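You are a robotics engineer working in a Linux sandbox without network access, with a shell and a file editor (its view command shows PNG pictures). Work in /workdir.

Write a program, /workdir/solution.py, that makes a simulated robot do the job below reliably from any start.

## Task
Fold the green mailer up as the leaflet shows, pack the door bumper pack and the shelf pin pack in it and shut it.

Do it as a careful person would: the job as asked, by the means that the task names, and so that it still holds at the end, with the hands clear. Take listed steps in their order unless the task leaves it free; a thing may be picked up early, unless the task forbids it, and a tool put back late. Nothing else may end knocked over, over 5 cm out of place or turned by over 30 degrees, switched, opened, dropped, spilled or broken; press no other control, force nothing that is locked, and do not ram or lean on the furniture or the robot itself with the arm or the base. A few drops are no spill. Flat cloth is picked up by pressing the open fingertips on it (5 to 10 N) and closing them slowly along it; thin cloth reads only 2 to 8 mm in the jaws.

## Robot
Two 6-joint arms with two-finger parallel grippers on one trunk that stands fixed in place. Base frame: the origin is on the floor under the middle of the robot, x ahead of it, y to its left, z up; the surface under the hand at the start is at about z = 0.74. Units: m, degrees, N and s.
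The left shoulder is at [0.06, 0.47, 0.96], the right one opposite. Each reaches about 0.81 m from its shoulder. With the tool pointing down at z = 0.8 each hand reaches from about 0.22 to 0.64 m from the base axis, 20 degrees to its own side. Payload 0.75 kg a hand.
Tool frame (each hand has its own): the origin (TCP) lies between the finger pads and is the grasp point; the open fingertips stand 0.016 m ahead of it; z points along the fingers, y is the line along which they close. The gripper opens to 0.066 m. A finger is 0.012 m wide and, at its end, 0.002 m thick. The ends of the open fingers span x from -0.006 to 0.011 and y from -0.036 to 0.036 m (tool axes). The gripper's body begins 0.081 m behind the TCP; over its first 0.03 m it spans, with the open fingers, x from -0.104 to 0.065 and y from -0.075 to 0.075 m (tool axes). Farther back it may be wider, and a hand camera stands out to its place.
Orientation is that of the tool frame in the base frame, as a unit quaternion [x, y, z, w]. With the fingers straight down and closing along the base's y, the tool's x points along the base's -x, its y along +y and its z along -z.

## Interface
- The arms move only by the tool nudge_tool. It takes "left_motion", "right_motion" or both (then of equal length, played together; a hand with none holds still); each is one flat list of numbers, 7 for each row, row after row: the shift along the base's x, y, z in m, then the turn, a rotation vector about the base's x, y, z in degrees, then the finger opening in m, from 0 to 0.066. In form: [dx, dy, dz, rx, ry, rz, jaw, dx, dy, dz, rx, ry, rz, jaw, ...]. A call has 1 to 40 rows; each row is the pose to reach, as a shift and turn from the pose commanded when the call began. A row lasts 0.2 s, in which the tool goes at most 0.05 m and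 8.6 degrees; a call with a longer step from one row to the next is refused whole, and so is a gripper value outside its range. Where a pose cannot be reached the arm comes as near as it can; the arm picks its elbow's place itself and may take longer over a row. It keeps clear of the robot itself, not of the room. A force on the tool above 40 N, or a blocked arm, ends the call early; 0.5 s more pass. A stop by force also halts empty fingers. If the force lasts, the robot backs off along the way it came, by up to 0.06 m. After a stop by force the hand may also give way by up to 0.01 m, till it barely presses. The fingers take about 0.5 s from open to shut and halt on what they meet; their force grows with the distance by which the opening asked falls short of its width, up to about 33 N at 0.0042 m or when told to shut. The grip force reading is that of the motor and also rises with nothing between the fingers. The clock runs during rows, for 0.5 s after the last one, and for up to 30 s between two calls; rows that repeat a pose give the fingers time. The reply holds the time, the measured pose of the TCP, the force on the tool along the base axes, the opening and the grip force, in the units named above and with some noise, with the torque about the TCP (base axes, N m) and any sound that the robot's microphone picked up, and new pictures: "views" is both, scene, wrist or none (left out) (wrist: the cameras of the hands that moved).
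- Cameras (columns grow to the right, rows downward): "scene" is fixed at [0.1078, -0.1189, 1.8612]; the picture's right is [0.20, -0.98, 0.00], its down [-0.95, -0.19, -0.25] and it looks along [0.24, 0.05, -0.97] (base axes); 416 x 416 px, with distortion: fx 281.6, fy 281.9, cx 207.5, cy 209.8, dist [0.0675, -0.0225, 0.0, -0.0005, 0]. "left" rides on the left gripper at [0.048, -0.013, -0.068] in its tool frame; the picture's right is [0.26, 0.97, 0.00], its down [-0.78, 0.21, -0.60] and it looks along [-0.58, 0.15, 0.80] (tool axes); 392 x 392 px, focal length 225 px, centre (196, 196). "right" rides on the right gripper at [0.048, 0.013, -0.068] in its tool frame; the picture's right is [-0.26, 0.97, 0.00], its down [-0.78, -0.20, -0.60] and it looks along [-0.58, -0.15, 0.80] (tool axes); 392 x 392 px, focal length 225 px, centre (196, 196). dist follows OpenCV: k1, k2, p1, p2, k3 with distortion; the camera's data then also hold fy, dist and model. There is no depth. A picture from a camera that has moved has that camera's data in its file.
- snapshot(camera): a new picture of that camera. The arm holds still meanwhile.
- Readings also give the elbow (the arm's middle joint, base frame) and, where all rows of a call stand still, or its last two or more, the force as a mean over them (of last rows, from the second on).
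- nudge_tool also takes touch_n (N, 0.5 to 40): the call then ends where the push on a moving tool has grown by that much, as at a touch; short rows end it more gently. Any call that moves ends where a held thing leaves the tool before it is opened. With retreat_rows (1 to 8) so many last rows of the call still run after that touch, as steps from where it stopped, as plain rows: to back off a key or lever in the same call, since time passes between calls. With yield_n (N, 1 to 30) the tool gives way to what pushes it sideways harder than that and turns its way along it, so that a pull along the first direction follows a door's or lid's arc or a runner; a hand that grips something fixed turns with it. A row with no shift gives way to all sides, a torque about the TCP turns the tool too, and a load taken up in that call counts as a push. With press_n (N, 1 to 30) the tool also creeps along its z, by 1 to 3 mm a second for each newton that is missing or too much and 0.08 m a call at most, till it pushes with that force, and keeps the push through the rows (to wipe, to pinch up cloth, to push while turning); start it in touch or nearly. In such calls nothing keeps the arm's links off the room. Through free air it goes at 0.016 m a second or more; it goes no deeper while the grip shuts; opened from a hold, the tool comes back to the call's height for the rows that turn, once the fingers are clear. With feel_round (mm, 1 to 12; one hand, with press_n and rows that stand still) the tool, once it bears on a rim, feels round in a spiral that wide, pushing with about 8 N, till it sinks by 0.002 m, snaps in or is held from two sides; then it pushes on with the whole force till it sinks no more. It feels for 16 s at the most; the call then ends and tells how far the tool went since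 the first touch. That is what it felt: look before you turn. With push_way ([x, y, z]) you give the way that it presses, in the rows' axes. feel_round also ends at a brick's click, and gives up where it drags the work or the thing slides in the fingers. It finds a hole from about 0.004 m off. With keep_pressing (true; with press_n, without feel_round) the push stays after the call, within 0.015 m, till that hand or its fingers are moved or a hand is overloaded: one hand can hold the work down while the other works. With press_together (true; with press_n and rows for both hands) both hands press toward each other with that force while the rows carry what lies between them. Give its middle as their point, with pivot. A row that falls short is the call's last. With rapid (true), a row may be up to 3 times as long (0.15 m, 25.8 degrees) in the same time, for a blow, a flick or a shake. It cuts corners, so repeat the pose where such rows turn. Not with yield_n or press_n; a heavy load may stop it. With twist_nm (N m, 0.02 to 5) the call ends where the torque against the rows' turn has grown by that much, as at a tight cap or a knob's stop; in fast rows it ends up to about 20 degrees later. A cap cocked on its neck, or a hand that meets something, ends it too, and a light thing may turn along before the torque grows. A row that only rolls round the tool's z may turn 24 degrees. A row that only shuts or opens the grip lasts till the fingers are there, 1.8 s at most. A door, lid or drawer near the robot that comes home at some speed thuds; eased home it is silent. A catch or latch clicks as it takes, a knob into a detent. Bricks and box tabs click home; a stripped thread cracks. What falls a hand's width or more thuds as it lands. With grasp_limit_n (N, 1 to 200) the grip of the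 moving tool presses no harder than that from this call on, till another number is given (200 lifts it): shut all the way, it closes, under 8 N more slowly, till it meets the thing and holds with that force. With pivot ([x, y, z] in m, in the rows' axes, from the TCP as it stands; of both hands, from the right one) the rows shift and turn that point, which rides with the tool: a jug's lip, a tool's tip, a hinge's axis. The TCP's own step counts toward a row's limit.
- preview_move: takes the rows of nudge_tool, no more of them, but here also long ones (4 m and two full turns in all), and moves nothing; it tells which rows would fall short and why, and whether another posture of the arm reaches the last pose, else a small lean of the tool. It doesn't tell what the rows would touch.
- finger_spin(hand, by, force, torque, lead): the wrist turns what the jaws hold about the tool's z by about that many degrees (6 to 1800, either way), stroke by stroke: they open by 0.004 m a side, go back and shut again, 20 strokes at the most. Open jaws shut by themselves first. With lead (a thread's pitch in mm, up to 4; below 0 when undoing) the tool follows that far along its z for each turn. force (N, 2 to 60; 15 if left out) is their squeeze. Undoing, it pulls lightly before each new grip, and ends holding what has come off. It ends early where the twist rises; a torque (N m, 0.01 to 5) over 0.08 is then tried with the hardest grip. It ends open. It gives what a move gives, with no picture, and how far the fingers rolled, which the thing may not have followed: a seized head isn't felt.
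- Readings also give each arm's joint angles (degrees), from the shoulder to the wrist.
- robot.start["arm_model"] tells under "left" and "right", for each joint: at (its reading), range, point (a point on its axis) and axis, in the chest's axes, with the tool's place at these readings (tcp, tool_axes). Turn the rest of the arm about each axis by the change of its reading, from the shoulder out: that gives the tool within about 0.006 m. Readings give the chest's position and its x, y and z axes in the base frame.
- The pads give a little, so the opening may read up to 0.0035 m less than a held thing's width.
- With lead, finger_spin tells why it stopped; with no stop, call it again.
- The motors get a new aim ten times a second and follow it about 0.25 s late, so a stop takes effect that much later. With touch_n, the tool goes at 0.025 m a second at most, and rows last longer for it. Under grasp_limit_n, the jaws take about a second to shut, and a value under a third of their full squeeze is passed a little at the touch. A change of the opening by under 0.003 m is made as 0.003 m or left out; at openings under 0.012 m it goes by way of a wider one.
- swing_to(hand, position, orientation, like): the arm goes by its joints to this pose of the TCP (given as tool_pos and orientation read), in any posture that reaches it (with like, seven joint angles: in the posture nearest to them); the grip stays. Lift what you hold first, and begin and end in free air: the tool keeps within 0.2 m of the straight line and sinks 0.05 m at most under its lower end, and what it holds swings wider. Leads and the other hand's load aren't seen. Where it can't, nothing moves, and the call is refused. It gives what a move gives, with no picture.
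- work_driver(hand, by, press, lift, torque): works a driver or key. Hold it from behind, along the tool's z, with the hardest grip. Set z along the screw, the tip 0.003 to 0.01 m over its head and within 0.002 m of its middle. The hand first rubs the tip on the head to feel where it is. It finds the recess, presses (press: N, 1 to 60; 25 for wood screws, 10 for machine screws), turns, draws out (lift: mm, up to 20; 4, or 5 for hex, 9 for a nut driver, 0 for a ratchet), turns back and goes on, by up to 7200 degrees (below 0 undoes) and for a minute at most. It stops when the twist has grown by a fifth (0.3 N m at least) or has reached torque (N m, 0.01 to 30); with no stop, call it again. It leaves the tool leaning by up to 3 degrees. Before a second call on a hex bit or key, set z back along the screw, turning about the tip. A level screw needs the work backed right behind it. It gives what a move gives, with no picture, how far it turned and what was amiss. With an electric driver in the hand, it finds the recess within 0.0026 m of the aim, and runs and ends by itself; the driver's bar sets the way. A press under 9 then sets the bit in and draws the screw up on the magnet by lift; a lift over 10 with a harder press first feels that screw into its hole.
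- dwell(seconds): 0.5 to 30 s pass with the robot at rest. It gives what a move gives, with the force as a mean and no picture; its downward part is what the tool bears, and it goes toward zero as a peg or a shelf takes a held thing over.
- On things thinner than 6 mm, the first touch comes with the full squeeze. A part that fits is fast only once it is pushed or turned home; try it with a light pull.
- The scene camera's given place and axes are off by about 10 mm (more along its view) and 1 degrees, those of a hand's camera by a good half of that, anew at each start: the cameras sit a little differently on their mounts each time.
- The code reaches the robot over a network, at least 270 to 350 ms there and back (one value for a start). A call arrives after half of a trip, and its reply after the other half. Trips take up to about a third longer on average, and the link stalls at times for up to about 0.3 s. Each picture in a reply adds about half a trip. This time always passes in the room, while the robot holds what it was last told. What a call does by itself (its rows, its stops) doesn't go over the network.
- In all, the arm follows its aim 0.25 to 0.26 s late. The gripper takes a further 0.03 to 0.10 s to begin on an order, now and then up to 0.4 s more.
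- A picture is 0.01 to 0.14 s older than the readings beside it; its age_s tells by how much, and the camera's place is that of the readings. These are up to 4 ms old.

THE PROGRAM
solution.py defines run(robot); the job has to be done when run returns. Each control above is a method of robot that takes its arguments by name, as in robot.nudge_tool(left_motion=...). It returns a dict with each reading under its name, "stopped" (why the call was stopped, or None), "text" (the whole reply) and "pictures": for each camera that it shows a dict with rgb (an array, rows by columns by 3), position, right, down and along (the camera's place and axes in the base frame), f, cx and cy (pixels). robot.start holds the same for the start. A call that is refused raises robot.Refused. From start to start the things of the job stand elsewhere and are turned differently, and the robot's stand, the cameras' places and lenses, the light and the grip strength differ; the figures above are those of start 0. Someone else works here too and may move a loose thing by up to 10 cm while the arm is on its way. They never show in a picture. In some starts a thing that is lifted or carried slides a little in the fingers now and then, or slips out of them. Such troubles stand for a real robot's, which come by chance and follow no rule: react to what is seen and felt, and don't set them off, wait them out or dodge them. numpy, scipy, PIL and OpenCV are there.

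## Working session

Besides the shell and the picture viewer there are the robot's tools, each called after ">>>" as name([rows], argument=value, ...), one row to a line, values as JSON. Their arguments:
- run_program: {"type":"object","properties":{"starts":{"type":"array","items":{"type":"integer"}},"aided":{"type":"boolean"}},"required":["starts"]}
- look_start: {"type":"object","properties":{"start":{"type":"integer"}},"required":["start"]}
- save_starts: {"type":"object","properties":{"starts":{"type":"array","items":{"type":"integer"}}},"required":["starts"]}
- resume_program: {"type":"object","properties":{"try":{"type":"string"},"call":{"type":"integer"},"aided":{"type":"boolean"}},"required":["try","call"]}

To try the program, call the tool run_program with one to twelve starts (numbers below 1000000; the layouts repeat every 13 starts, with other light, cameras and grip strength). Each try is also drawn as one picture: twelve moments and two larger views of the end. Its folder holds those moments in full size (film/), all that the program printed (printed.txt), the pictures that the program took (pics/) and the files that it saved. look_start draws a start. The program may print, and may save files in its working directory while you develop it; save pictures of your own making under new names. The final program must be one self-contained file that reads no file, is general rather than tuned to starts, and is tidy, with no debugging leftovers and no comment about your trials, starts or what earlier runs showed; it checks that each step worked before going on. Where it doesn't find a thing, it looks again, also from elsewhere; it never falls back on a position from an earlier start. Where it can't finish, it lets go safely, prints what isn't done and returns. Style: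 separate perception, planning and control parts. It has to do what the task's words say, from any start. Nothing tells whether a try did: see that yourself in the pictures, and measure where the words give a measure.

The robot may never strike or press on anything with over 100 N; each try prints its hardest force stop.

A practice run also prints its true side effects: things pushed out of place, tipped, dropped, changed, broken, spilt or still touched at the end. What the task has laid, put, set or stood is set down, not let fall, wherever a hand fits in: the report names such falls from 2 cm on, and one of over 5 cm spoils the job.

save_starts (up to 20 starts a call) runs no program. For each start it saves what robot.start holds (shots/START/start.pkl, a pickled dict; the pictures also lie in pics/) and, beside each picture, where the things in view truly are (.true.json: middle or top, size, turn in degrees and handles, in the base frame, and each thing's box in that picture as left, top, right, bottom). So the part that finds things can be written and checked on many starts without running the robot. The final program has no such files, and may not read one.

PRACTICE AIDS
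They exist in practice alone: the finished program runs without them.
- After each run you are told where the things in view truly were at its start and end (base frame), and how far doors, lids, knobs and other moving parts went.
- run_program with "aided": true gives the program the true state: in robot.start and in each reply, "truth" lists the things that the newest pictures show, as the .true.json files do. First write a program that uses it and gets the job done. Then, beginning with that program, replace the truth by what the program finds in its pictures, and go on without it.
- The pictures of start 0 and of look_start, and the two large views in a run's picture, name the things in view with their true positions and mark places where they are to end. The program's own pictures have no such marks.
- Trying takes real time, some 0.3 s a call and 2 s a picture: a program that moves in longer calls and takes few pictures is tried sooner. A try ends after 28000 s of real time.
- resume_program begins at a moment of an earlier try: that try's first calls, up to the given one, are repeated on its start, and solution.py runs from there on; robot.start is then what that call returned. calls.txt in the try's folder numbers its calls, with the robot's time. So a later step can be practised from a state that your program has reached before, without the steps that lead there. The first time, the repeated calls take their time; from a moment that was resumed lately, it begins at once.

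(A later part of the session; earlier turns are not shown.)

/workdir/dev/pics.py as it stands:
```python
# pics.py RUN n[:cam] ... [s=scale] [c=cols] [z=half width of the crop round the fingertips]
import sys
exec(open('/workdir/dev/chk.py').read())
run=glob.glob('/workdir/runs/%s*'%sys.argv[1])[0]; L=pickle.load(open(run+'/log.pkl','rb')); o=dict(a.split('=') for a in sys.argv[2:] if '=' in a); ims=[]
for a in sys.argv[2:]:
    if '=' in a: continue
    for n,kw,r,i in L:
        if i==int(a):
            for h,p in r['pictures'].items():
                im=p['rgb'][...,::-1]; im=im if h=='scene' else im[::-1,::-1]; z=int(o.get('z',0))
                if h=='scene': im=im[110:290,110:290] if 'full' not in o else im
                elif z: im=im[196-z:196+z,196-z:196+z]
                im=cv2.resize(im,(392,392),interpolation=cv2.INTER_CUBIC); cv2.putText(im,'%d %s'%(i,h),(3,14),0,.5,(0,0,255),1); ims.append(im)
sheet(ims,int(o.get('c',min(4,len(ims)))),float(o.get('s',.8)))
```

```bash
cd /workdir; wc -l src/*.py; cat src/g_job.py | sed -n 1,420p
```

```text
    71 src/a_head.py
   102 src/b_arm.py
   173 src/c_mailer.py
   357 src/d_see.py
   425 src/e_plan.py
   239 src/f_ctl.py
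   623 src/g_job.py
    14 src/h_run.py
  2004 total
# ======================================================================= the job

class Job:
    """Goes through the leaflet's steps; each is done, looked at, and done again where it has not worked."""

    def __init__(self, robot):
        self.hands, self.mailer, self.packs = Hands(robot), None, dict.fromkeys(HANDS)
        self.unhidden, self.bent, self.clicks = dict.fromkeys(HANDS, 1), {}, dict.fromkeys(HANDS, 0)
        self.views, self.laden, self.set_down, self.lid_home = [], None, set(), False

    def steps(self):
        return [('find the mailer', self.survey),
                ('clear the packs away', self.park_packs),
                ('bring the blank within reach', self.place_blank),
                ('fold the front wall', self.front_wall),
                ('fold the back wall', self.back_wall),
                ('fold the ears in', self.ears),
                ('fold the outer side walls', self.outer_walls),
                ('lock the right side wall', lambda: self.side('right')),
                ('lock the left side wall', lambda: self.side('left')),
                ('fold the tuck flap', self.tuck),
                ('fold the wings', self.wings),
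                ('put the packs in', self.pack),
                ('shut the lid', self.shut)]

    def achieve(self, done, act, *parts, tries=4):
        """Acts and looks, at those parts above all, until it is done."""
        for _ in range(tries):
            if done():
                return
            try:
                act()
            except Trouble as trouble:
                print('Backing off, as', trouble)
                self.let_go()
            self.look(*parts)
        if not done():
            raise Trouble('it did not work in %d tries' % tries)

    def let_go(self):
        """Frees both hands; a pack is set down first."""
        hands = self.hands
        for hand in sorted(HANDS, key=lambda hand: hands[hand].push[2] < -15):
            laden = hand == self.laden
            hands.back_off(hand, 0 if laden or hands[hand].opening < 1 else OPEN, PACK_GRIP if laden else FULL_GRIP)
        if self.laden:
            self.set_aside(self.laden)

    # ------------------------------------------------------------------- looking

    def view(self, hand):
        view = self.hands.view(hand)
        view.clear *= self.unhidden[hand]
        return view

    def views_from(self, goals):
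        self.hands.travel(goals)
        return [self.view(hand) for hand in goals]

    def survey(self):
        """Looks at the flat blank from many sides, which also tells how arms and cameras truly stand."""
        hands = self.hands
        for height in (990, 1030, 960):
            views = self.views_from({hand: Goal(np.array([340, 40, height]) + 240 * outward(hand), DOWN, OPEN)
                                     for hand in HANDS})
            for poses in zip(*(SURVEY[hand] for hand in HANDS)):
                views += self.views_from({hand: Goal(*hands[hand].calibration.tip(np.radians(q)))
                                          for hand, q in zip(HANDS, poses)})
            self.unhidden = {hand: beside_fingers([view for view in views if view.hand == hand]) for hand in HANDS}
            for view in views:
                view.clear *= self.unhidden[view.hand]
            rough = find_blank(views, hands.calibrations())
            if rough is None:
                continue
            calibrations, self.mailer, scatter = calibrate(views[2:], rough)
            if (scatter > 8).sum() <= 2:
                for hand in HANDS:
                    hands[hand].calibration = calibrations[hand]
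                    self.packs[hand] = find_pack(PACK_OF[hand], views, calibrations)
                return self.look()
        raise Trouble('the flat blank is not to be made out')

    def look(self, *parts):
        """Both hands go up and see how the mailer lies; those parts may stand in any way."""
        calibrations, choices = self.hands.calibrations(), [shapes(part) for part in parts]
        shade = 0.05 * self.mailer.fixed('front') + 0.05 * (self.mailer['lid'] > 60)
        for distance, tolerated in ((360, 0.2), (385, 0.2), (420, 0.28), (360, 0.35)):
            views = self.views_from({hand: self.hands.reachable(hand, overviews(self.mailer, hand, distance))
                                     for hand in HANDS})
            seen = track(views, calibrations, self.mailer, choices)
            if seen[1] > 0.2 + shade:
                seen = min(seen, track(views, calibrations, search(views, calibrations, self.mailer), choices),
                           key=lambda fit: fit[1])
            if seen[1] < tolerated + shade:
                shift, self.mailer, self.views = self.mailer.away(seen[0].place), seen[0], views
                if shift < 50:
                    return
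            elif distance == 385:
                choices += [shapes(part) for part in ('back', 'front')
                            if part not in parts and not self.mailer.fixed(part)]
        raise Trouble('the mailer is not to be made out')

    def glance(self, hand, flap):
        """A look at a flap on the table, with that hand's camera from where it is."""
        choices = [[{hand + ' outer': angle} for angle in (0, 4, 8, 12)]] * flap.endswith('inner')
        choices += [[{flap: angle} for angle in (0, 10, 20, 30)]]
        mailer, misfit = track([self.view(hand)], self.hands.calibrations(), self.mailer, choices, 3)
        if misfit > 0.4 or self.mailer.away(mailer.place) > 15:
            raise Trouble('the mailer is not where it was')
        self.mailer = mailer

    def seek_pack(self, hand):
        """Looks closely at the hand's pack: at its last place, wherever a camera glimpses it, or all over the table."""
        hands, name = self.hands, PACK_OF[hand]
        last = self.packs[hand].foot if self.packs[hand] else glimpse(name, [hands.scene()])
        for spot, distance in [(last, CLOSE)] * (last is not None) + [(spot, FAR) for spot in search_spots(hand)]:
            for _ in range(4):
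                away, near_box = self.mailer.away(spot), self.mailer.holds(spot, 110)
                poses = close_ups(hand, spot, FAR if away < 200 else distance)
                views = [view for first in (3, 0)[not near_box:]
                         for view in self.views_from({hand: hands.reachable(hand, poses[first:])})]
                pack = (near_box and find_fallen(name, views + self.views, hands.calibrations(), self.mailer)
                        or find_pack(name, views, hands.calibrations(), TABLE + CARD * (away < 90)))
                if pack and distance == CLOSE and np.linalg.norm(pack.foot - spot) < 45:
                    self.packs[hand] = pack
                    return pack
                spot, distance = pack.foot if pack else glimpse(name, views + [hands.scene()]), CLOSE
                if spot is None:
                    break
        raise Trouble('the %s is not to be seen' % name)

    # ------------------------------------------------------------------- the packs

    def slide(self, hand, pack):
        """A pack that is slid in the box would take the box along, so the other hand holds that."""
        hands, holders = self.hands, [OTHER[hand]] * bool(pack.flat and self.mailer.holds(pack.foot))
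        start, press, end = hands.reachable(hand, pack_slides(self.mailer, pack, hand), 100)
        for holder in holders:
            hands.press({holder: side_press(self.mailer, holder)}, 15, 70)
        hands.approach({hand: start})
        hands.move({hand: [start, press]}, 3)
        hands.move({hand: [end]}, 7)
        hands.withdraw([hand] + holders, 100 * Z)
        self.packs[hand] = Pack(pack.name, *end.tip[:2], pack.yaw)

    def pick_up(self, hand):
        """Takes the hand's pack by its long sides and lifts it a little. One that the fingers cannot get at is slid
        instead. Gives whether the hand has it."""
        hands, pack, grasp = self.hands, self.seek_pack(hand), None
        if graspable(self.mailer, pack, hand):
            with suppress(Trouble):
                grasp = hands.reachable(hand, pack_grasps(self.mailer, pack, hand), 70)
        if grasp is None:
            self.slide(hand, pack)
            return False
        now = find_pack(pack.name, self.views_from({hand: grasp.shifted(70 * Z)}), hands.calibrations(), pack.foot[2])
        if now is None or np.linalg.norm(now.foot - pack.foot) > 12 or abs(wrap(now.yaw - pack.yaw, 180)) > 15:
            raise Trouble('the %s is no longer where it was' % pack.name)
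        hands.descend({hand: grasp}, 18)
        hands.move({hand: [grasp]}, 6, free=True)
        hands.move({hand: [Goal(jaw=0)] + [Goal()] * 5}, grasp_limit_n=PACK_GRIP)
        self.laden = hand
        self.check_hold(hand)
        hands.move({hand: [Goal(grasp.tip + 16 * Z)]}, 8)
        if by_box(self.mailer, pack):
            hands.travel({hand: Goal(np.r_[PARKING[hand], grasp.tip[2] + 16])})
        return True

    def check_hold(self, hand):
        if abs(self.hands[hand].opening + 1 - Pack.SIZES[PACK_OF[hand]][1]) > 5:
            self.laden = None
            raise Trouble('the %s is not between the fingers' % PACK_OF[hand])

    def put_down(self, hand, goal, play):
        """Lowers the pack to the goal, opens by `play` and goes up."""
        hands = self.hands
        self.check_hold(hand)
        hands.move({hand: [goal.shifted(8 * Z)]}, 15, free=True)
        self.check_hold(hand)
        hands.move({hand: [goal, Goal(), Goal(jaw=min(hands[hand].opening + play, OPEN)), Goal(), Goal()]}, 3)
        self.laden = None
        hands.withdraw([hand], 115 * Z, grasp_limit_n=FULL_GRIP)

    def set_aside(self, hand):
        """Takes the pack to its place at the side of the table."""
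        hands, goal = self.hands, Goal(np.r_[PARKING[hand], TABLE + GRASP_HEIGHT], leaning(X, GRASP_LEAN, -X))
        hands.travel({hand: goal.shifted((hands[hand].aimed()[0] - goal.tip) * Z)})
        self.put_down(hand, goal, 20)
        self.packs[hand] = Pack(PACK_OF[hand], *PARKING[hand], 0)

    def park_packs(self):
        """Makes room for the blank's side flaps and for the hands."""
        for hand in HANDS:
            def clear():
                pack = self.packs[hand] or self.seek_pack(hand)
                return ((pack.corners()[:, :2] - PARKING[hand]) @ outward(hand)[:2]).min() > -65

            def park():
                if self.pick_up(hand):
                    self.set_aside(hand)
            self.achieve(clear, park, tries=8)

    def pack(self):
        """A pack that falls into the box is taken up again and set down; failing that, it must do as it lies."""
        for hand in HANDS:
            try:
                self.achieve(lambda: self.lies_in_box(hand) and hand in self.set_down,
                             lambda: self.put_in(hand), tries=9)
            except Trouble:
                if not self.lies_in_box(hand):
                    raise
                print('The %s is in the box, but it fell in.' % PACK_OF[hand])

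    def lies_in_box(self, hand):
        pack = find_fallen(PACK_OF[hand], self.views, self.hands.calibrations(), self.mailer)
        if pack and self.mailer.holds(pack.foot, 110):
            self.packs[hand] = pack
        return pack is not None and in_box(self.mailer, pack, hand)

    def put_in(self, hand):
        self.bring_to(PACKING_PLACE, 25)
        if self.pick_up(hand):
            route = pack_route(self.mailer, self.packs[hand], hand)
            self.set_down.discard(hand)
            self.hands.travel({hand: route[0]})
            self.check_hold(hand)
            self.hands.move({hand: route}, 20, free=True)
            self.put_down(hand, pack_place(self.mailer, hand), 9)
            self.set_down.add(hand)

    # ------------------------------------------------------------------- moving the mailer

    def bring_to(self, place, slack):
        """Sees to it that the mailer lies within `slack` of that place."""
        move = self.drag if self.mailer['front'] < 60 else self.carry
        self.achieve(lambda: self.mailer.off(place) < slack, lambda: move(place), tries=6)

    def drag(self, place):
        """Slides the flat blank under two fingertips."""
        hands, route = self.hands, drag_route(self.mailer, place)
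        ways = {hand: hands.reachable(hand, drag_ways(route, hand), 100) for hand in HANDS}
        hands.press({hand: way[0] for hand, way in ways.items()}, DRAG_FORCE)
        self.mailer = self.mailer.placed(*place)
        hands.move(ways, 12)
        hands.move({hand: [way[-1].shifted(-0.7 * hands[hand].miss() * (1, 1, 0))] for hand, way in ways.items()})
        hands.withdraw(HANDS, 100 * Z)

    def carry(self, place):
        """Takes the mailer by its front wall, which is lifted a little."""
        hands, mailer = self.hands, self.mailer
        hand = 'left' if mailer.y + place[1] > -20 else 'right'
        hands.approach({hand: wall_pinch(mailer, hand, 30)}, 80, 0)
        hands.move({hand: [Goal(jaw=0)] + [Goal()] * 3})
        self.check_pinch(hand)
        offset = (hands[hand].now()[0] - wall_pinch(mailer, hand).tip) * (0, 0, 1)
        self.mailer = mailer.placed(*place)
        start, end = wall_pinch(mailer, hand), wall_pinch(self.mailer, hand)
        hands.move({hand: [start.shifted(offset + 5 * Z), end.shifted(offset + 5 * Z)]}, 12, free=True)
        hands.move({hand: [end.shifted(offset + Z), Goal(), Goal(jaw=24), Goal(), Goal()]})
        hands.withdraw([hand], 90 * Z)

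    def place_blank(self):
        self.bring_to(WALL_PLACE, 14)

    # ------------------------------------------------------------------- folding

    def hold(self, hand, pose, above=100.0):
        self.hands.press({hand: holding(self.mailer, *pose)}, HOLD_FORCE, above)

    def check_pinch(self, hand):
        if not 0.8 < self.hands[hand].opening < 6:
            raise Trouble('the card is not between the fingers')

    def top(self, name):
        return overfold(name, self.bent.get(name), self.mailer[name])

    def scoop(self, hand, holder, *flap):
        """With the other hand holding the card in line, raises a flap's edge off the table."""
        hands = self.hands
        self.hold(OTHER[hand], holder)
        hands.approach({hand: Scoop(self.mailer, *flap).start()}, 90, 20)
        for _ in range(6):
            self.glance(hand, flap[0])
            scoop = Scoop(self.mailer, *flap)
            if scoop.gap > 7:
                return scoop
            hands.move({hand: [scoop.start().shifted(5 * Z)]}, 7, free=True)
            hands.move({hand: [scoop.start(), Goal(push=-3 * Z), Goal()]}, 2)
            hands.move({hand: scoop.engage(), OTHER[hand]: [Goal(push=6 * scoop.flap.out - HOLD_FORCE * Z)]}, 1.5)
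            hands.move({hand: scoop.lift()}, 14)
            hands.move({OTHER[hand]: [Goal(push=-HOLD_FORCE * Z)]})
        raise Trouble('the %s does not come off the table' % flap[0])

    def front_wall(self):
        self.achieve(lambda: self.mailer['front'] > 80, self.raise_front, 'front', 'left front ear', 'right front ear')

    def raise_front(self):
        hands, top, angle = self.hands, self.top('front'), self.mailer['front']
        self.bring_to(WALL_PLACE, 16)
        flap = ('front', 30, self.mailer.right)
        if angle < 35:
            scoop = self.scoop('right', FRONT_HOLD, *flap)
            way = scoop.under(SCOOP_LEAN) + scoop.overfolding(10, top)
        else:
            self.hold('left', FRONT_HOLD)
            scoop = Scoop(self.mailer, *flap)
            way = scoop.overfolding(angle - 15, top)
            hands.approach({'right': Goal(way[0].tip, way[0].axes, way[0].jaw)}, 90)
        hands.move({'right': way}, 7)
        hands.insist('right')
        hands.dwell(5)
        self.bent['front'] = top
        self.note('held', 'right')
        back = scoop.overfolding(70, top)
        hands.move({'right': [Goal(back[-4].tip), Goal(back[0].tip, push=0 * Z),
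                              Goal(back[0].tip + 12 * scoop.flap.out)]}, 10)
        hands.withdraw(HANDS, 80 * Z)
        self.mailer = self.mailer.folded({'front': 88, 'left front ear': -26, 'right front ear': -26})

    def back_wall(self):
        self.achieve(lambda: self.mailer['back'] > 73 and self.mailer['lid'] < -20, self.raise_back,
                     'back', 'left back ear', 'right back ear')

    def take_wing(self, top):
        """Gets the left wing between the fingers and the other hand on the base. Gives the stages of the way up."""
        hands = self.hands
        if self.mailer['back'] < 7:
            scoop = self.scoop('left', LID_HOLD, 'left wing', 198, -self.mailer.back)
            stages = crank_stages(0, top)
            hands.move({'left': scoop.under(40) + [scoop.bending(scoop.flap.bent(8), 20, 14, 45)]
                        + wing_entry(self.mailer, 'left', stages[0])}, 6)
            hands.withdraw(['right'], 30 * Z)
            self.hold('right', CRANK_HOLD, 75)
        else:
            self.hold('right', CRANK_HOLD)
            stages = crank_stages(self.mailer['back'], top)
            stages[0][1] = self.mailer['lid']
            way = under_wing(self.mailer, 'left', stages[0])
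            hands.approach({'left': way[0]}, 90, 0)
            hands.move({'left': way + wing_entry(self.mailer, 'left', stages[0])}, 6)
        self.check_pinch('left')
        return stages

    def raise_back(self):
        """The lid, held by its wing, cranks the back wall up and over while it stays leaning back itself."""
        hands, top = self.hands, self.top('back')
        self.bring_to(LID_PLACE, 10)
        stages, mailer = self.take_wing(top), self.mailer
        hands.move({'left': [crank(mailer, 'left', *stage) for stage in stages[1:] if stage[0] <= 120]}, 8)
        self.check_pinch('left')
        hands.withdraw(['right'], mailer.way(30, -20, 110))
        self.hold('right', FLAP_HOLD)
        hands.move({'left': [crank(mailer, 'left', *stage) for stage in stages if stage[0] > 120]}, 8)
        hands.dwell(3)
        hands.insist('left', 1)
        hands.dwell(4)
        self.check_pinch('left')
        self.bent['back'] = top
        self.note('held', 'left', HANDS)
        rest = (88, -38, 0, 20)
        hands.move({'left': [wing_pinch(mailer, 'left', *stage, push=share * hands['left'].push) for *stage, share in
                             between([(*stages[-1], 1), (125, -51, 0, 24, 0.6), (*rest, 0)], 7)]}, 10)
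        hands.move({'left': [Goal(jaw=40), Goal(), Goal(), wing_pinch(mailer, 'left', *rest, depth=85)]}, 15)
        hands.withdraw(HANDS, 80 * Z)
        self.mailer = mailer.folded({'back': 86, 'lid': -37, 'left wing': 5,
                                     'left back ear': -25, 'right back ear': -25})

    def ears(self):
        for hand in HANDS:
            names = ['%s %s ear' % (hand, wall) for wall in ('back', 'front')]
            left_open = lambda: [name for name in names if self.ear_open(name)]
            self.achieve(lambda: not left_open(), lambda: self.push_ears(hand, left_open()), *names)

    def ear_open(self, name):
        """An ear that is nearly square will do once it has been bent as far as it may be."""
        return self.mailer[name] < (85.5 if self.top(name) > self.bent.get(name, 0) + 2 else 78)

    def push_ears(self, hand, names):
        hands = self.hands
        self.bring_to(BOX_PLACE, 9)
        self.hold(OTHER[hand], ASIDE[OTHER[hand]])
        for name in names:
            wall, top = name.split()[1], self.top(name)
            way = ear_way(self.mailer, hand, wall, top)
            hands.approach({hand: way[0]}, 90)
            hands.move({hand: way}, 9)
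            hands.dwell(6)
            self.bent[name] = top
            hands.move({hand: [ear_push(self.mailer, hand, wall, *row)
                               for row in between([(top, 1), (88, 0), (60, 0)], 4)]}, 15)
            hands.withdraw([hand], self.mailer.way(SIDE[hand] * 20, 0, 70))
            self.mailer = self.mailer.folded({name: 90})
        hands.withdraw([OTHER[hand]], 90 * Z)

    def outer_walls(self):
        for hand in HANDS:
            self.achieve(lambda: self.mailer[hand + ' outer'] > 30, lambda: self.raise_side(hand), hand + ' side')

    def raise_side(self, hand):
        hands = self.hands
        self.bring_to(BOX_PLACE, 15)
        scoop = self.scoop(hand, LOCK_HOLD[OTHER[hand]], hand + ' inner', 8, -self.mailer.back)
        way = [scoop.bending(side_folded(self.mailer, hand, outer, over).frame(hand + ' inner'), over / 2, depth, lean)
               for outer, over, depth, lean in between(SIDE_RISE, 5)]
        hands.move({hand: scoop.under(36) + way}, 9)
        hands.dwell(3)
        hands.move({hand: [Goal(way[-4].tip), Goal(way[11].tip, push=0 * Z),
                           Goal(way[10].tip + 25 * scoop.flap.out)]}, 15)
        hands.withdraw(HANDS, 100 * Z)
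        self.mailer = side_folded(self.mailer, hand, 46, 16)

    def side(self, hand):
        """The inner wall's tabs click into the base; with no click after all tries, a wall that stays down must do."""
        def go_on():
            before = self.hands.clicks
            (self.press_side if self.mailer.locked(hand) else self.lock_side)(hand)
            self.clicks[hand] += self.hands.clicks - before
        try:
            self.achieve(lambda: self.mailer.locked(hand) and self.clicks[hand] >= 2, go_on, hand + ' side', tries=5)
        except Trouble:
```

```bash
cd /workdir && python3 dev/pics.py 084_start59 579 580 581 582; ls 084_start59 runs/084_start59 2>/dev/null
```

```text
runs/084_start59:
calls.txt
ck.pkl
film
film.png
log.pkl
looks.pkl
out.txt
pics
printed.txt
solution.py
```

```bash
cd /workdir && sed -n 420,623p src/g_job.py; cat src/h_run.py
```

```text
        except Trouble:
            if not self.mailer.locked(hand):
                raise
            print('The %s inner wall is down, but only %d of its 2 tabs clicked.' % (hand, self.clicks[hand]))

    def press_ear(self, hand, wall):
        """Bears on an ear's top edge, so that its wall stands upright."""
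        self.hands.approach({hand: ear_press(self.mailer, hand, wall, 0, 0)}, 80, 5)
        self.hands.move({hand: [ear_press(self.mailer, hand, wall, *row)
                                for row in between([(0, 0), (0, 3), (1, EAR_FORCE)], 6)]}, 4)

    def ease(self, hand):
        """A wall that is pressed all the way in stands under the end of the side wall's top; it gets a little play."""
        servo = self.hands[hand]
        self.hands.move({hand: [Goal(np.r_[servo.aimed()[0][:2], servo.now()[0][2] + 2], push=0 * Z)] + [Goal()] * 3})
        self.note('ease', hand, HANDS)
        self.hands.insist(hand, 1)

    def straighten(self, hand):
        """Front and back wall sag outward, and their ears then stand too high for the side wall to go over them."""
        ears = [(side, wall) for wall in ('front', 'back') for side in HANDS
                if self.mailer['%s %s ear' % (side, wall)] > 96 and self.mailer.over(side) < 55
                or side != hand and self.mailer[wall] < (88 if wall == 'front' else 82)]
        for side, wall in ears:
            name = '%s %s ear' % (side, wall)
            self.press_ear(side, wall)
            self.hands.dwell(6)
            self.hands.withdraw([side], 110 * Z)
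            self.mailer = self.mailer.folded({wall: 90, name: min(self.mailer[name], 91)})
        if ears:
            self.look()

    def lock_side(self, hand):
        hands, holder = self.hands, OTHER[hand]
        self.bring_to(BOX_PLACE, 15)
        if not self.mailer.locked(holder):
            self.straighten(hand)
        mailer, (up, down) = self.mailer, side_ways(self.mailer, hand)
        self.clicks[hand], clicks = 0, hands.clicks + 2
        self.hold(holder, LOCK_HOLD[holder])
        hands.approach({hand: Goal(up[0].tip, up[0].axes, up[0].jaw)}, 70, 8)
        hands.move({hand: up}, 8)
        self.note('up', hand, HANDS)
        hands.withdraw([holder], 90 * Z)
        if not mailer.locked(holder):
            self.mailer = mailer.folded({'back': max(mailer['back'] - 2, 80)})
        self.press_ear(holder, 'back')
        self.note('ear', holder, HANDS)
        self.ease(holder)
        self.note('eased', holder, HANDS)
        hands.move({hand: down}, 8)
        self.note('mid', holder, HANDS)
        hands.move({holder: [ear_press(self.mailer, holder, 'back', 1, EAR_FORCE)] + [Goal()] * 12})
        self.note('over', hand, HANDS)
        self.squeeze(hand, down[-1])
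        self.seat(hand, clicks)
        hands.move({hand: [Goal(axes=wall_grip(mailer, hand, 0).axes, push=0 * Z)]
                    + [Goal(jaw=jaw) for jaw in (14, 20, 30, 30, 30, 30)]}, grasp_limit_n=FULL_GRIP)
        self.mailer = mailer.folded({hand + ' outer': 90, hand + ' top': 81, hand + ' inner': 99,
                                     'front': 90.5, 'back': 89})
        if hands.clicks < clicks:
            self.mailer = side_folded(mailer, hand, 52, 105)
            hands.move({hand: sum(side_ways(self.mailer, hand), [])[::-1]}, 12)
        hands.withdraw([hand], 100 * Z)
        hands.withdraw([holder], 90 * Z)

    def squeeze(self, hand, start):
        """Shuts the fingers on the doubled side wall, till its tabs stand over their slots."""
        hands = self.hands
        for lean in (7, 10, 13):
            hands.move({hand: side_squeeze(self.mailer, hand, start, hands[hand].now()[0][2] + 1, lean)}, 8)
            self.note('shut', hand, HANDS)
            if 6 < hands[hand].opening < 11:
                return
            hands.move({hand: [start, Goal(), Goal()]}, 8)
        raise Trouble('the %s inner wall does not lie against the outer one' % hand)

    def seat(self, hand, clicks):
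        """Bears down and rocks the wall: leaning in, the inner finger drags the tabs into their slots; leaning out,
        with a looser grip, the outer one slips after it."""
        hands = self.hands
        hands.move({hand: [Goal(push=-SEAT_FORCE * Z)] + [Goal()] * 3})
        for lean, grip in ((-5, SEAT_GRIP), (5, FULL_GRIP)) * 7:
            aim, height = hands[hand].aimed()[0], hands[hand].now()[0][2]
            if hands.clicks >= clicks or height < TABLE + 5.5:
                return
            spot = np.r_[aim[:2], max(height, aim[2] - 1.2)]
            way = [Goal(spot, wall_grip(self.mailer, hand, share * lean).axes) for share in np.linspace(-0.8, 1, 8)]
            hands.move({hand: way + [Goal()] * 4}, grasp_limit_n=grip)
            self.note('rock %d' % lean, hand)

    def press_side(self, hand):
        """For a side wall that stays down with its tabs only in the mouths of their slots."""
        self.hands.press({hand: top_press(self.mailer, hand)}, HOLD_FORCE, 80)
        self.hands.dwell(3)
        self.note('top', hand)
        self.hands.withdraw([hand], 100 * Z)

    def tuck(self):
        self.achieve(lambda: self.mailer['tuck'] > 60, self.bend_tuck, 'lid')

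    def bend_tuck(self):
        self.bring_to(BOX_PLACE, 15)
        self.hold('right', LOCK_HOLD['right'])
        lid, top = self.mailer['lid'], self.top('tuck')
        self.lead_tuck([(lid, top)], (lid, 0.59 * top), 44)
        self.bent['tuck'] = top

    def lead_tuck(self, stages, rest, jaw):
        """Takes the tuck flap from the side, leads lid and flap through those angles, and lets go where they rest."""
        hands, mailer = self.hands, self.mailer
        start = mailer['lid'], mailer['tuck']
        hands.approach({'left': tuck_pinch(mailer, *start, -20, jaw)}, 70, 0)
        hands.move({'left': [tuck_pinch(mailer, *start), Goal(jaw=0)] + [Goal()] * 4}, 10)
        self.check_pinch('left')
        hands.move({'left': [tuck_pinch(mailer, *row) for row in between([start, *stages], 26)]}, 8)
        hands.dwell(6)
        self.note('held', 'left', HANDS)
        hands.move({'left': [tuck_pinch(mailer, *row) for row in between([stages[-1], rest], 3)]
                    + [Goal(jaw=24), Goal(), Goal(), tuck_pinch(mailer, *rest, -75)]}, 15)
        hands.withdraw(HANDS, 90 * Z)
        self.mailer = mailer.folded({'lid': rest[0], 'tuck': rest[1]})

    def wings(self):
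        names = {hand: hand + ' wing' for hand in HANDS}
        open_wings = lambda: [hand for hand, name in names.items()
                              if self.mailer[name] < (84 if self.bent.get(name, 0) < 170 else 72)]
        self.achieve(lambda: not open_wings(), lambda: self.bend_wing(open_wings()[0]), *names.values(), tries=7)

    def bend_wing(self, hand):
        hands, name = self.hands, hand + ' wing'
        self.bring_to(BOX_PLACE, 15)
        self.hold(OTHER[hand], WING_HOLD[OTHER[hand]])
        mailer, top = self.mailer, self.top(name)
        way, way_back = wing_ways(mailer, hand, top)
        hands.approach({hand: way[0].shifted(35 * SIDE[hand] * mailer.right)}, 80, 0)
        hands.move({hand: way}, 8)
        if top > 168:
            flat = Goal(way[-1].tip - 4 * mailer.frame('lid').normal, jaw=0, push=0 * Z)
            hands.move({hand: [flat] + [Goal()] * 7}, 8, grasp_limit_n=CARD_GRIP)
        hands.dwell(6)
        self.bent[name] = top
        self.note('held', hand)
        hands.move({hand: way_back}, 10, grasp_limit_n=FULL_GRIP)
        hands.withdraw([hand], 75 * SIDE[hand] * mailer.right)
        hands.withdraw(HANDS, 90 * Z)
        self.mailer = mailer.folded({name: 88})

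    def shut(self):
        def is_shut():
            if self.mailer['lid'] > 85:
                self.hands.dwell(10)
                self.look('lid')
            return self.mailer['lid'] > 85 and self.lid_home

        def go_on():
            lid = self.mailer['lid']
            (self.close_lid if lid < 5 else self.reopen if lid < 68 else self.press_lid)()
        self.achieve(is_shut, go_on, 'lid', tries=7)

    def close_lid(self):
        """One hand tips the lid forward, pinches the tuck flap in behind the front wall and presses the lid home. The
        other holds the box, which would slide away from the pinch."""
        hands = self.hands
        self.bring_to(PACKING_PLACE, 20)
        mailer = self.mailer
        start, upright = (mailer['lid'] - 3, mailer['tuck'], 12), (10, mailer['tuck'], 3)
        hands.press({'right': closing_hold(mailer)}, 18, 70)
        self.note('hold', 'right', ['left', 'right'])
        first = corner_grip(mailer, *start, 20)
        hands.approach({'left': first.shifted(-70 * mailer.right)}, 50, 0)
        way = [corner_grip(mailer, *row) for row in between([start, upright], 8)]
        hands.move({'left': [first, *way, Goal(push=-6 * Z)]}, 8)
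        self.note('lid', 'left', ['right', 'scene'])
        hands.move({'left': tucking_way(mailer)}, 12, grasp_limit_n=CARD_GRIP)
        self.note('lid', 'left', ['right', 'scene'])
        release = [corner_grip(mailer, *row) for row in between([(70, 128, 0), (72, 112, 25)], 8)]
        hands.move({'left': release}, 8, grasp_limit_n=FULL_GRIP)
        hands.withdraw(['right'], mailer.way(70, 0, 70))
        self.press_home(74)

    def press_lid(self):
        """For a lid whose tuck flap is in the box, but not all the way."""
        lid = min(self.mailer['lid'], 84)
        self.hands.approach({'left': lid_press(self.mailer, lid)}, 70)
        self.press_home(lid)

    def press_home(self, lid):
        """Presses the lid down; the finger's height tells whether it is home, which pictures from above do not."""
        hands = self.hands
        way = [lid_press(self.mailer, angle) for angle in np.r_[lid:92:2, 92.5]]
        hands.move({'left': way + [Goal(push=-12 * Z)]}, 8)
        hands.insist('left')
        hands.dwell(5)
        self.lid_home = hands['left'].now()[0][2] < lid_press(self.mailer, 89).tip[2]
        self.note('lid %.1f' % (hands['left'].now()[0][2] - lid_press(self.mailer, 91).tip[2]), 'left', ['right'])
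        hands.withdraw(['left'], 90 * Z)
        self.mailer = self.mailer.folded({'lid': 90, 'tuck': 90})

    def reopen(self):
        """A lid that has sprung half open is bent back, as the pinch on its crease needs it to resist the hand."""
        self.hands.press({'right': side_press(self.mailer, 'right')}, 15, 70)
        self.lead_tuck([(-48, 90)], (-26, 68), 30)



def run(robot):
    job = Job(robot)
    steps = job.steps()
    for number, (_, step) in enumerate(steps):
        try:
            step()
        except (Trouble, robot.Refused, np.linalg.LinAlgError) as trouble:
            with suppress(Trouble):
                job.let_go()
            print('Stopped, as %s. Not done: %s.' % (trouble, '; '.join(name for name, _ in steps[number:])))
            return
    print('The mailer is folded, packed and shut.')
```

```bash
cd /workdir && cat src/c_mailer.py; sed -n 1,215p src/d_see.py
```

```text
CARD = 3.0


class Panel:
    """A panel of the blank: it hangs on `parent` at `crease` mm from the blank's middle, toward `out`.

    Its outline is given as (distance from the crease, place along the crease).
    """

    def __init__(self, parent, out, crease, outline):
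        self.parent, self.out, self.crease = parent, out, crease
        self.along = Y if out[0] else X
        self.outline = np.array(outline, float)
        self.width = np.ptp(self.outline[self.outline[:, 0] == self.outline[:, 0].min(), 1])
        self.flat = (crease + self.outline[:, :1]) * out + self.outline[:, 1:] * self.along

    def cut_sides(self, panels):
        """The sides of the outline that are cut edges rather than creases, as pairs of corner numbers."""
        creases = [p for p in panels.values() if p.parent and self in (p, panels[p.parent])]
        sides = [(i - 1, i) for i in range(len(self.flat))]
        return np.array([side for side in sides if not any(
            np.abs(self.flat[list(side)] @ p.out - p.crease).max() < 1 for p in creases)], int).reshape(-1, 2)


def mirrored(half):
    return half + [(out, -along) for out, along in half[::-1]]


def blank():
    panels = {
        'base': Panel(None, Y, 0.0, mirrored([(-64, 103.2), (64, 103.2)])),
        'front': Panel('base', -Y, 64.0, mirrored([(0, 100), (62.6, 100), (62.6, 10), (55.5, 7), (52.6, 0.1)])),
        'back': Panel('base', Y, 64.0, mirrored([(0, 100), (62.8, 100)])),
        'lid': Panel('back', Y, 126.8, mirrored([(0, 92), (125.1, 92)])),
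        'tuck': Panel('lid', Y, 251.9, mirrored([(0, 87), (37, 87), (45, 84.7), (53, 77.5), (55.8, 68)]))}
    ear = [(0, 67.9), (57.6, 67.9), (60.4, 71), (60.4, 109), (35.1, 122.6), (0, 124.9)]
    wing = [(0, 130), (11, 132), (18, 136), (28, 144.5), (38, 156.5), (54.3, 181), (54.3, 225.5), (0, 244.6)]
    for hand in HANDS:
        out = SIDE[hand] * X
        panels.update({
            hand + ' front ear': Panel('front', out, 99.9, [(a, -b) for a, b in ear]),
            hand + ' back ear': Panel('back', out, 99.9, ear),
            hand + ' outer': Panel('base', out, 103.2, mirrored([(0, 65.3), (63.2, 65.3)])),
            hand + ' top': Panel(hand + ' outer', out, 166.4, mirrored([(0, 61.2), (6.7, 61.2)])),
            hand + ' inner': Panel(hand + ' top', out, 173.1, mirrored([(0, 61.2), (60.9, 58)])),
            hand + ' wing': Panel('lid', out, 92.0, wing)})
    return panels


PANELS = blank()
CREASES = tuple(PANELS)[1:]
CUT_SIDES = {name: panel.cut_sides(PANELS) for name, panel in PANELS.items()}
SLOTS = [(np.array([(95, 21, 0), (99.3, 21, 0), (99.3, 47.5, 0), (95, 47.5, 0)]) * (SIDE[hand], end, 0), hand)
         for hand in HANDS for end in (-1, 1)]


def side_angles(hand, outer, over):
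    """The creases of a side whose outer wall is up so far and whose inner wall is turned `over` from it."""
    return {hand + ' outer': outer, hand + ' top': over / 2, hand + ' inner': over / 2}


class Frame:
    """Where a panel is: its crease, the ways out from and along the crease, its inner face's normal."""

    def __init__(self, origin, out, along, normal):
        self.origin, self.out, self.along, self.normal = origin, out, along, normal

    def way(self, out=0.0, along=0.0, normal=0.0):
        return out * self.out + along * self.along + normal * self.normal

    def at(self, out=0.0, along=0.0, normal=0.0):
        return self.origin + self.way(out, along, normal)

    def bent(self, angle):
        """The same frame, folded about its crease by so much more."""
        return Frame(self.origin, self.way(cosd(angle), 0, sind(angle)), self.along,
                     self.way(-sind(angle), 0, cosd(angle)))


class Mailer:
    """The mailer's place on the table and the angle of each crease (0 is flat)."""

    def __init__(self, x, y, yaw, angles=None):
        self.x, self.y, self.yaw = self.place = np.array([x, y, yaw], float)
        self.angles = dict.fromkeys(CREASES, 0.0)
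        self.angles.update(angles or {})
        self.right, self.back, _ = about(Z, yaw).T
        self.poses = {'base': (np.c_[self.right, self.back, Z], self.at(up=CARD / 2))}

    def __getitem__(self, crease):
        return self.angles[crease]

    def over(self, hand):
        """How far the inner side wall is turned from the outer one."""
        return self[hand + ' top'] + self[hand + ' inner']

    def locked(self, hand):
        return self.over(hand) > 165 and self[hand + ' outer'] > 80

    def covered(self, name):
        return name.endswith('ear') and self.locked(name.split()[0])

    def fixed(self, name):
        """Whether locked side walls hold this crease."""
        if name in ('front', 'back'):
            return all(map(self.locked, HANDS))
        return name.split()[-1] in ('ear', 'outer', 'top', 'inner') and self.locked(name.split()[0])

    def folded(self, angles):
        return Mailer(self.x, self.y, self.yaw, {**self.angles, **angles})

    def placed(self, x, y, yaw):
        return Mailer(x, y, yaw, self.angles)

    def away(self, point):
        return np.hypot(self.x - point[0], self.y - point[1])

    def holds(self, point, margin=0.0):
        """Whether the walls stand and the point lies between them, or within the margin around them."""
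        offset = point - self.at()
        return self.fixed('front') and abs(offset @ self.right) < 100 + margin and abs(offset @ self.back) < 64 + margin

    def off(self, place):
        """How far the mailer is from lying at that place; a degree of turn counts as 3 mm."""
        return max(self.away(place), 3 * abs(wrap(self.yaw - place[2])))

    def way(self, right=0.0, back=0.0, up=0.0):
        return right * self.right + back * self.back + up * Z

    def at(self, right=0.0, back=0.0, up=0.0):
        """A point given from the middle of the base and the table's top."""
        return np.array([self.x, self.y, TABLE]) + self.way(right, back, up)

    def pose(self, name):
        """Rotation and shift that take a panel from the flat blank's axes to its place."""
        if name not in self.poses:
            panel = PANELS[name]
            axes, shift = self.pose(panel.parent)
            bent = axes @ about([panel.out[1], -panel.out[0], 0], self.angles[name])
            self.poses[name] = bent, shift + (axes - bent) @ panel.out * panel.crease
        return self.poses[name]

    def frame(self, name, angle=None):
        """A panel's frame, as it stands or with its own crease at the given angle."""
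        panel, (axes, shift) = PANELS[name], self.pose(name)
        frame = Frame(shift + axes @ panel.out * panel.crease, axes @ panel.out, axes @ panel.along, axes[:, 2])
        return frame if angle is None else frame.bent(angle - self.angles[name])

    def corners(self, name):
        axes, shift = self.pose(name)
        return PANELS[name].flat @ axes.T + shift


class Pack:
    """One of the two packs; `foot` lies under its middle, at the height of its lowest corner."""

    SIZES = {'door bumper pack': np.array([90.0, 50.0, 18.0]), 'shelf pin pack': np.array([75.0, 45.0, 18.0])}

    def __init__(self, name, x, y, yaw, floor=TABLE, pitch=0.0, roll=0.0):
        self.name, self.size, self.foot, self.yaw = name, self.SIZES[name], np.array([x, y, floor]), yaw
        self.axes = about(Z, yaw) @ about(Y, pitch) @ about(X, roll)
        self.flat = abs(self.axes[2, 2]) > cosd(15)

    def corners(self):
        box = (np.array(list(product((-0.5, 0.5), repeat=3))) * self.size) @ self.axes.T
        return box + self.foot - box[:, 2].min() * Z

    def top(self):
        """The middle of its highest face, edge or corner."""
        corners = self.corners()
        return corners[corners[:, 2] > corners[:, 2].max() - 10].mean(0)


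# ======================================================================= perception

def square(size):
    return np.ones((size, size), np.uint8)


class Camera:
    """A pinhole camera: its place, its axes (right, down, along) as columns, and its lens."""

    def __init__(self, place, axes, focal, centre):
        self.place, self.axes, self.focal, self.centre = place, axes, focal, centre

    def moved(self, pivot, rotation, shift):
        return Camera(pivot + rotation @ (self.place - pivot) + shift, rotation @ self.axes, self.focal, self.centre)

    def pixels(self, points):
        """Picture coordinates, counted from the picture's corner."""
        local = (points - self.place) @ self.axes
        return local[..., :2] / np.maximum(local[..., 2:], 1.0) * self.focal + self.centre

    def on_level(self, pixels, height):
        rays = np.c_[(pixels - self.centre) / self.focal, np.ones(len(pixels))] @ self.axes.T
        return self.place + rays * (height - self.place[2]) / np.minimum(rays[:, 2:], -1e-3)

    def fill(self, canvas, points, colour):
        """Paints the convex figure that these points span; what is too near is cut off."""
        depth = (points - self.place) @ self.axes[:, 2] - 10
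        if depth.min() < 0:
            near, far = depth < 0, depth >= 0
            share = depth[far, None] / (depth[far, None] - depth[near])
            cuts = points[far, None] + share[..., None] * (points[near] - points[far, None])
            points = np.r_[points[far], cuts.reshape(-1, 3)]
        if len(points) > 2:
            spots = self.pixels(points) * len(canvas) / (2 * self.centre[1]) - 0.5
            cv2.fillConvexPoly(canvas, cv2.convexHull(np.round(16 * spots).astype(np.int32)), colour, shift=4)


def card_share(rgb, greenness):
    """How much of each pixel is card. `greenness` (0 on the table, 1 on card) is blind to shade but favours the
    brighter side of an edge, so along edges the share comes from the green excess of the pixels around."""
    red, green, blue = np.moveaxis(cv2.GaussianBlur(rgb.astype(np.float32), (0, 0), 0.5), 2, 0)
    excess, smooth = green - np.maximum(red, blue), cv2.GaussianBlur(greenness, (0, 0), 0.7)
    sure, bare = (smooth > 0.6).astype(np.float32), (smooth < 0.25).astype(np.float32)
    nearby = lambda image: cv2.GaussianBlur(image, (0, 0), 1.8)
    high, low = (nearby(excess * mask) / (nearby(mask) + 1e-6) for mask in (sure, bare))
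    share = np.clip((excess - low) / np.maximum(high - low, 5), 0, 1)
    edge = (nearby(sure) > 0.02) & (nearby(bare) > 0.02)
    return np.maximum(np.clip((greenness - 0.2) / 0.6, 0, 1), share * edge).astype(np.float32)


def patches(colour):
    """Where a colour is strong, with the parts next to that in which glare has paled it."""
    strong, weak = (cv2.morphologyEx((colour > least).astype(np.uint8), cv2.MORPH_OPEN, square(3))
                    for least in (0.47, 0.23))
    labels = cv2.connectedComponents(weak)[1]
    return np.isin(labels, labels[strong > 0])


class View:
    """A picture of a hand's camera, or of the scene camera, sorted into card, packs and the robot's own dark parts."""

    def __init__(self, picture, hand=None, q=None):
        self.hand, self.q = hand, q
        axes = Rotation.from_matrix(np.c_[picture['right'], picture['down'], picture['along']]).as_matrix()
        self.as_read = Camera(1000 * np.array(picture['position']), axes, picture['f'],
                              np.array([picture['cx'], picture['cy']], float))
        red, green, blue = np.moveaxis(np.log(picture['rgb'].astype(np.float32) + 6), 2, 0)
        tint = green - np.maximum(red, blue)
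        smooth, light = cv2.GaussianBlur(tint, (0, 0), 1.2), np.maximum(red, green)
        bright = light > np.percentile(light, 95) - 0.75
        card = np.percentile(np.r_[smooth[bright & (smooth > 0.15)], [0.25] * 200], 35)
        table = np.median(np.r_[smooth[bright & (smooth < 0.05)], [-0.07] * 200])
        pale = np.percentile(np.r_[light[smooth > 0.15], [np.percentile(light, 95) - 0.3] * 200], 85)
        self.card = card_share(picture['rgb'], (tint - table) / (card - table))
        warmth = cv2.GaussianBlur(np.minimum(red, green) - blue, (0, 0), 0.8)
        wood = np.median(np.r_[warmth[bright & (smooth < 0.05)], [0.2] * 200])
        self.packs = {'door bumper pack': patches((min(wood, 0.2) - warmth) * (blue > green)),
                      'shelf pin pack': patches((warmth - wood) * (np.abs(red - green - 0.05 + table) < 0.2))}
        robot = ((light < pale - 0.3) & (smooth < 0.75 * card)).astype(np.uint8)
        hidden = robot | np.any(list(self.packs.values()), 0)
        self.clear = 1 - cv2.dilate(cv2.morphologyEx(hidden, cv2.MORPH_OPEN, square(5)), square(7)).astype(np.float32)

    def camera(self, calibration):
        """The camera where it truly was."""
        (tcp, axes), (tip, true_axes) = forward(self.hand, self.q), calibration.tip(self.q)
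        camera = self.as_read.moved(tcp, true_axes @ axes.T, tip - TCP_TO_TIP * true_axes[:, 2] - tcp)
        return camera.moved(camera.place, turn(true_axes @ calibration.tilt), true_axes @ calibration.mount)


def beside_fingers(views):
    """The part of a camera's picture that the open fingers leave free, from views of many places."""
    fingers = (np.mean([view.clear for view in views], 0) < 0.55).astype(np.uint8)
    return 1 - cv2.morphologyEx(fingers, cv2.MORPH_OPEN, square(9)).astype(np.float32)


def far_to_near(corners, normals, eye):
    """An order of the panels in which none hides a later one."""
    middles = np.array([points.mean(0) for points in corners])
    toward = normals * np.sign(((eye - middles) * normals).sum(1))[:, None]
    heights = [points @ toward.T - (middles * toward).sum(1) for points in corners]
    lowest, highest = np.array([h.min(0) for h in heights]), np.array([h.max(0) for h in heights])
    hides, left, order = np.minimum(-lowest.T, highest), list(range(len(corners))), []
    while left:
        order.append(left.pop(int(np.maximum(hides[np.ix_(left, left)] - 1, 0).sum(1).argmin())))
    return order


def paint_mailer(canvas, camera, mailer):
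    """Paints the mailer as the camera should see it: its faces white, its cut edges black."""
    names = [name for name in PANELS if not mailer.covered(name)]
    corners = [mailer.corners(name) for name in names]
    normals = np.array([mailer.pose(name)[0][:, 2] for name in names])
    for i in far_to_near(corners, normals, camera.place):
        name, points = names[i], corners[i]
        lift = normals[i] * np.sign((camera.place - points[0]) @ normals[i]) * CARD / 2
        camera.fill(canvas, np.r_[points + lift, points - lift], 255)
        if len(CUT_SIDES[name]):
            rim = points[CUT_SIDES[name]]
            facing = np.cross(rim[:, 1] - rim[:, 0], normals[i])
            facing *= np.sign(((rim[:, 0] - points.mean(0)) * facing).sum(1))[:, None]
            for side in rim[((camera.place - rim[:, 0]) * facing).sum(1) > 0]:
                camera.fill(canvas, np.r_[side + lift, side - lift], 0)
            camera.fill(canvas, points + lift, 255)
        for slot, hand in SLOTS if name == 'base' else ():
            if not mailer.locked(hand):
                camera.fill(canvas, slot @ mailer.pose(name)[0].T + mailer.pose(name)[1] + lift, 0)


class Match:
    """Compares what was seen in some pictures with paintings of a model."""

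    def __init__(self, seen, weights, paint):
        self.seen, self.weights, self.paint = seen, weights, paint
        self.shrunk = {}

    def gap(self, model, shrink, blur):
        """Blurred difference between painting and pictures, at a `shrink`th of their size."""
        size = len(self.seen[0]) // shrink
        small = lambda image: cv2.resize(image, (size, size), interpolation=cv2.INTER_AREA)
        if shrink not in self.shrunk:
            self.shrunk[shrink] = [(small(s * w), small(w)) for s, w in zip(self.seen, self.weights)]
        gaps = []
        for i, (seen, weight) in enumerate(self.shrunk[shrink]):
            canvas = np.zeros((3 * size, 3 * size), np.uint8)
            self.paint(canvas, i, model)
            gaps.append(cv2.GaussianBlur(small(canvas) * weight / 255 - seen, (0, 0), blur).ravel())
        return np.concatenate(gaps) * shrink

    def cost(self, model, shrink=2):
        """About how many pixels differ."""
        return shrink * float(np.abs(self.gap(model, shrink, 0.8)).sum())

    def refine(self, build, values, steps, spread, stages=((4, 2.0), (2, 1.5), (2, 0.8), (1, 1.0))):
        """Gauss-Newton from coarse to fine, on the numbers from which `build` makes the model. `steps` move an edge
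        by a pixel or so; `spread` is how far each number may lie from its first value. Gives the model and how much
        the pictures tell about the numbers."""
        first, values, prior = np.array(values, float), np.array(values, float), np.diag(np.asarray(spread) ** -2.0)
        for shrink, blur in stages:
            gap_at, reach = lambda v: self.gap(build(v), shrink, blur), np.asarray(steps) * shrink * blur
            slopes = np.array([(gap_at(values + e) - gap_at(values - e)) / np.float32(2 * e.sum())
                               for e in np.diag(reach)])
            told, gap = slopes @ slopes.T / 4, gap_at(values)
            for _ in range(6):
                change = -np.linalg.solve(told + prior, slopes @ gap / 4 + prior @ (values - first))
                change /= max(1, np.abs(change / reach).max() / 2.5)
                trial = gap_at(values + change)
                if trial @ trial > gap @ gap:
                    break
                values, gap = values + change, trial
                if np.abs(change / reach).max() < 0.05:
                    break
        return build(values), told


def card_match(views, paint):
    return Match([view.card for view in views], [view.clear for view in views], paint)


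def mailer_match(views, calibrations):
    cameras = [view.camera(calibrations[view.hand]) for view in views]
    return card_match(views, lambda canvas, i, mailer: paint_mailer(canvas, cameras[i], mailer))


def find_blank(views, calibrations):
    """Rough place of the flat blank: slides and turns its outline over a plan of the table."""
    cell, corner, size = 6.0, np.array([-100.0, -600.0]), 200
    grid = np.dstack([*(corner[:, None, None] + cell * np.mgrid[:size, :size]), np.full((size, size), TABLE)])
    votes, count = np.zeros((size, size), np.float32), 0.5
    for view in views:
        camera = view.camera(calibrations[view.hand])
        spots = camera.pixels(grid).astype(np.float32)
        clear = cv2.remap(view.clear, spots, None, cv2.INTER_LINEAR)
        votes, count = votes + clear * (2 * cv2.remap(view.card, spots, None, cv2.INTER_LINEAR) - 1), count + clear
    best = []
    for yaw in range(-180, 180, 4):
        stencil, flat = np.zeros((111, 111), np.float32), Mailer(0, 0, yaw)
        for name in PANELS:
            cv2.fillConvexPoly(stencil, np.round(flat.corners(name)[:, 1::-1] / cell + 55).astype(np.int32), 1)
        score = cv2.filter2D(votes / count, -1, stencil, borderType=cv2.BORDER_CONSTANT) / stencil.sum()
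        best.append((score.max(), *(corner + cell * np.array(np.unravel_index(score.argmax(), score.shape))), yaw))
    return Mailer(*max(best)[1:]) if max(best)[0] > 0.35 else None


def shapes(part):
    """The ways in which a part of the mailer may stand, each as the angles of its creases."""
    hand, kind = part.split()[0], part.split()[-1]
    if kind == 'side':
        raised = [(outer, outer / 3) for outer in range(0, 91, 10)]
        return [side_angles(hand, *pair) for pair in [*raised, *product(range(30, 81, 10), (75, 95, 115)), (90, 180)]]
    spans = {'back': {'back': range(0, 101, 10), 'lid': range(-45, 16, 15)},
             'lid': {'lid': range(-45, 91, 9), 'tuck': range(0, 106, 15)},
             'ear': {part: range(-40, 121, 10)}}.get(kind, {part: range(0, 111, 10)})
    return [dict(zip(spans, angles)) for angles in product(*spans.values())]
```

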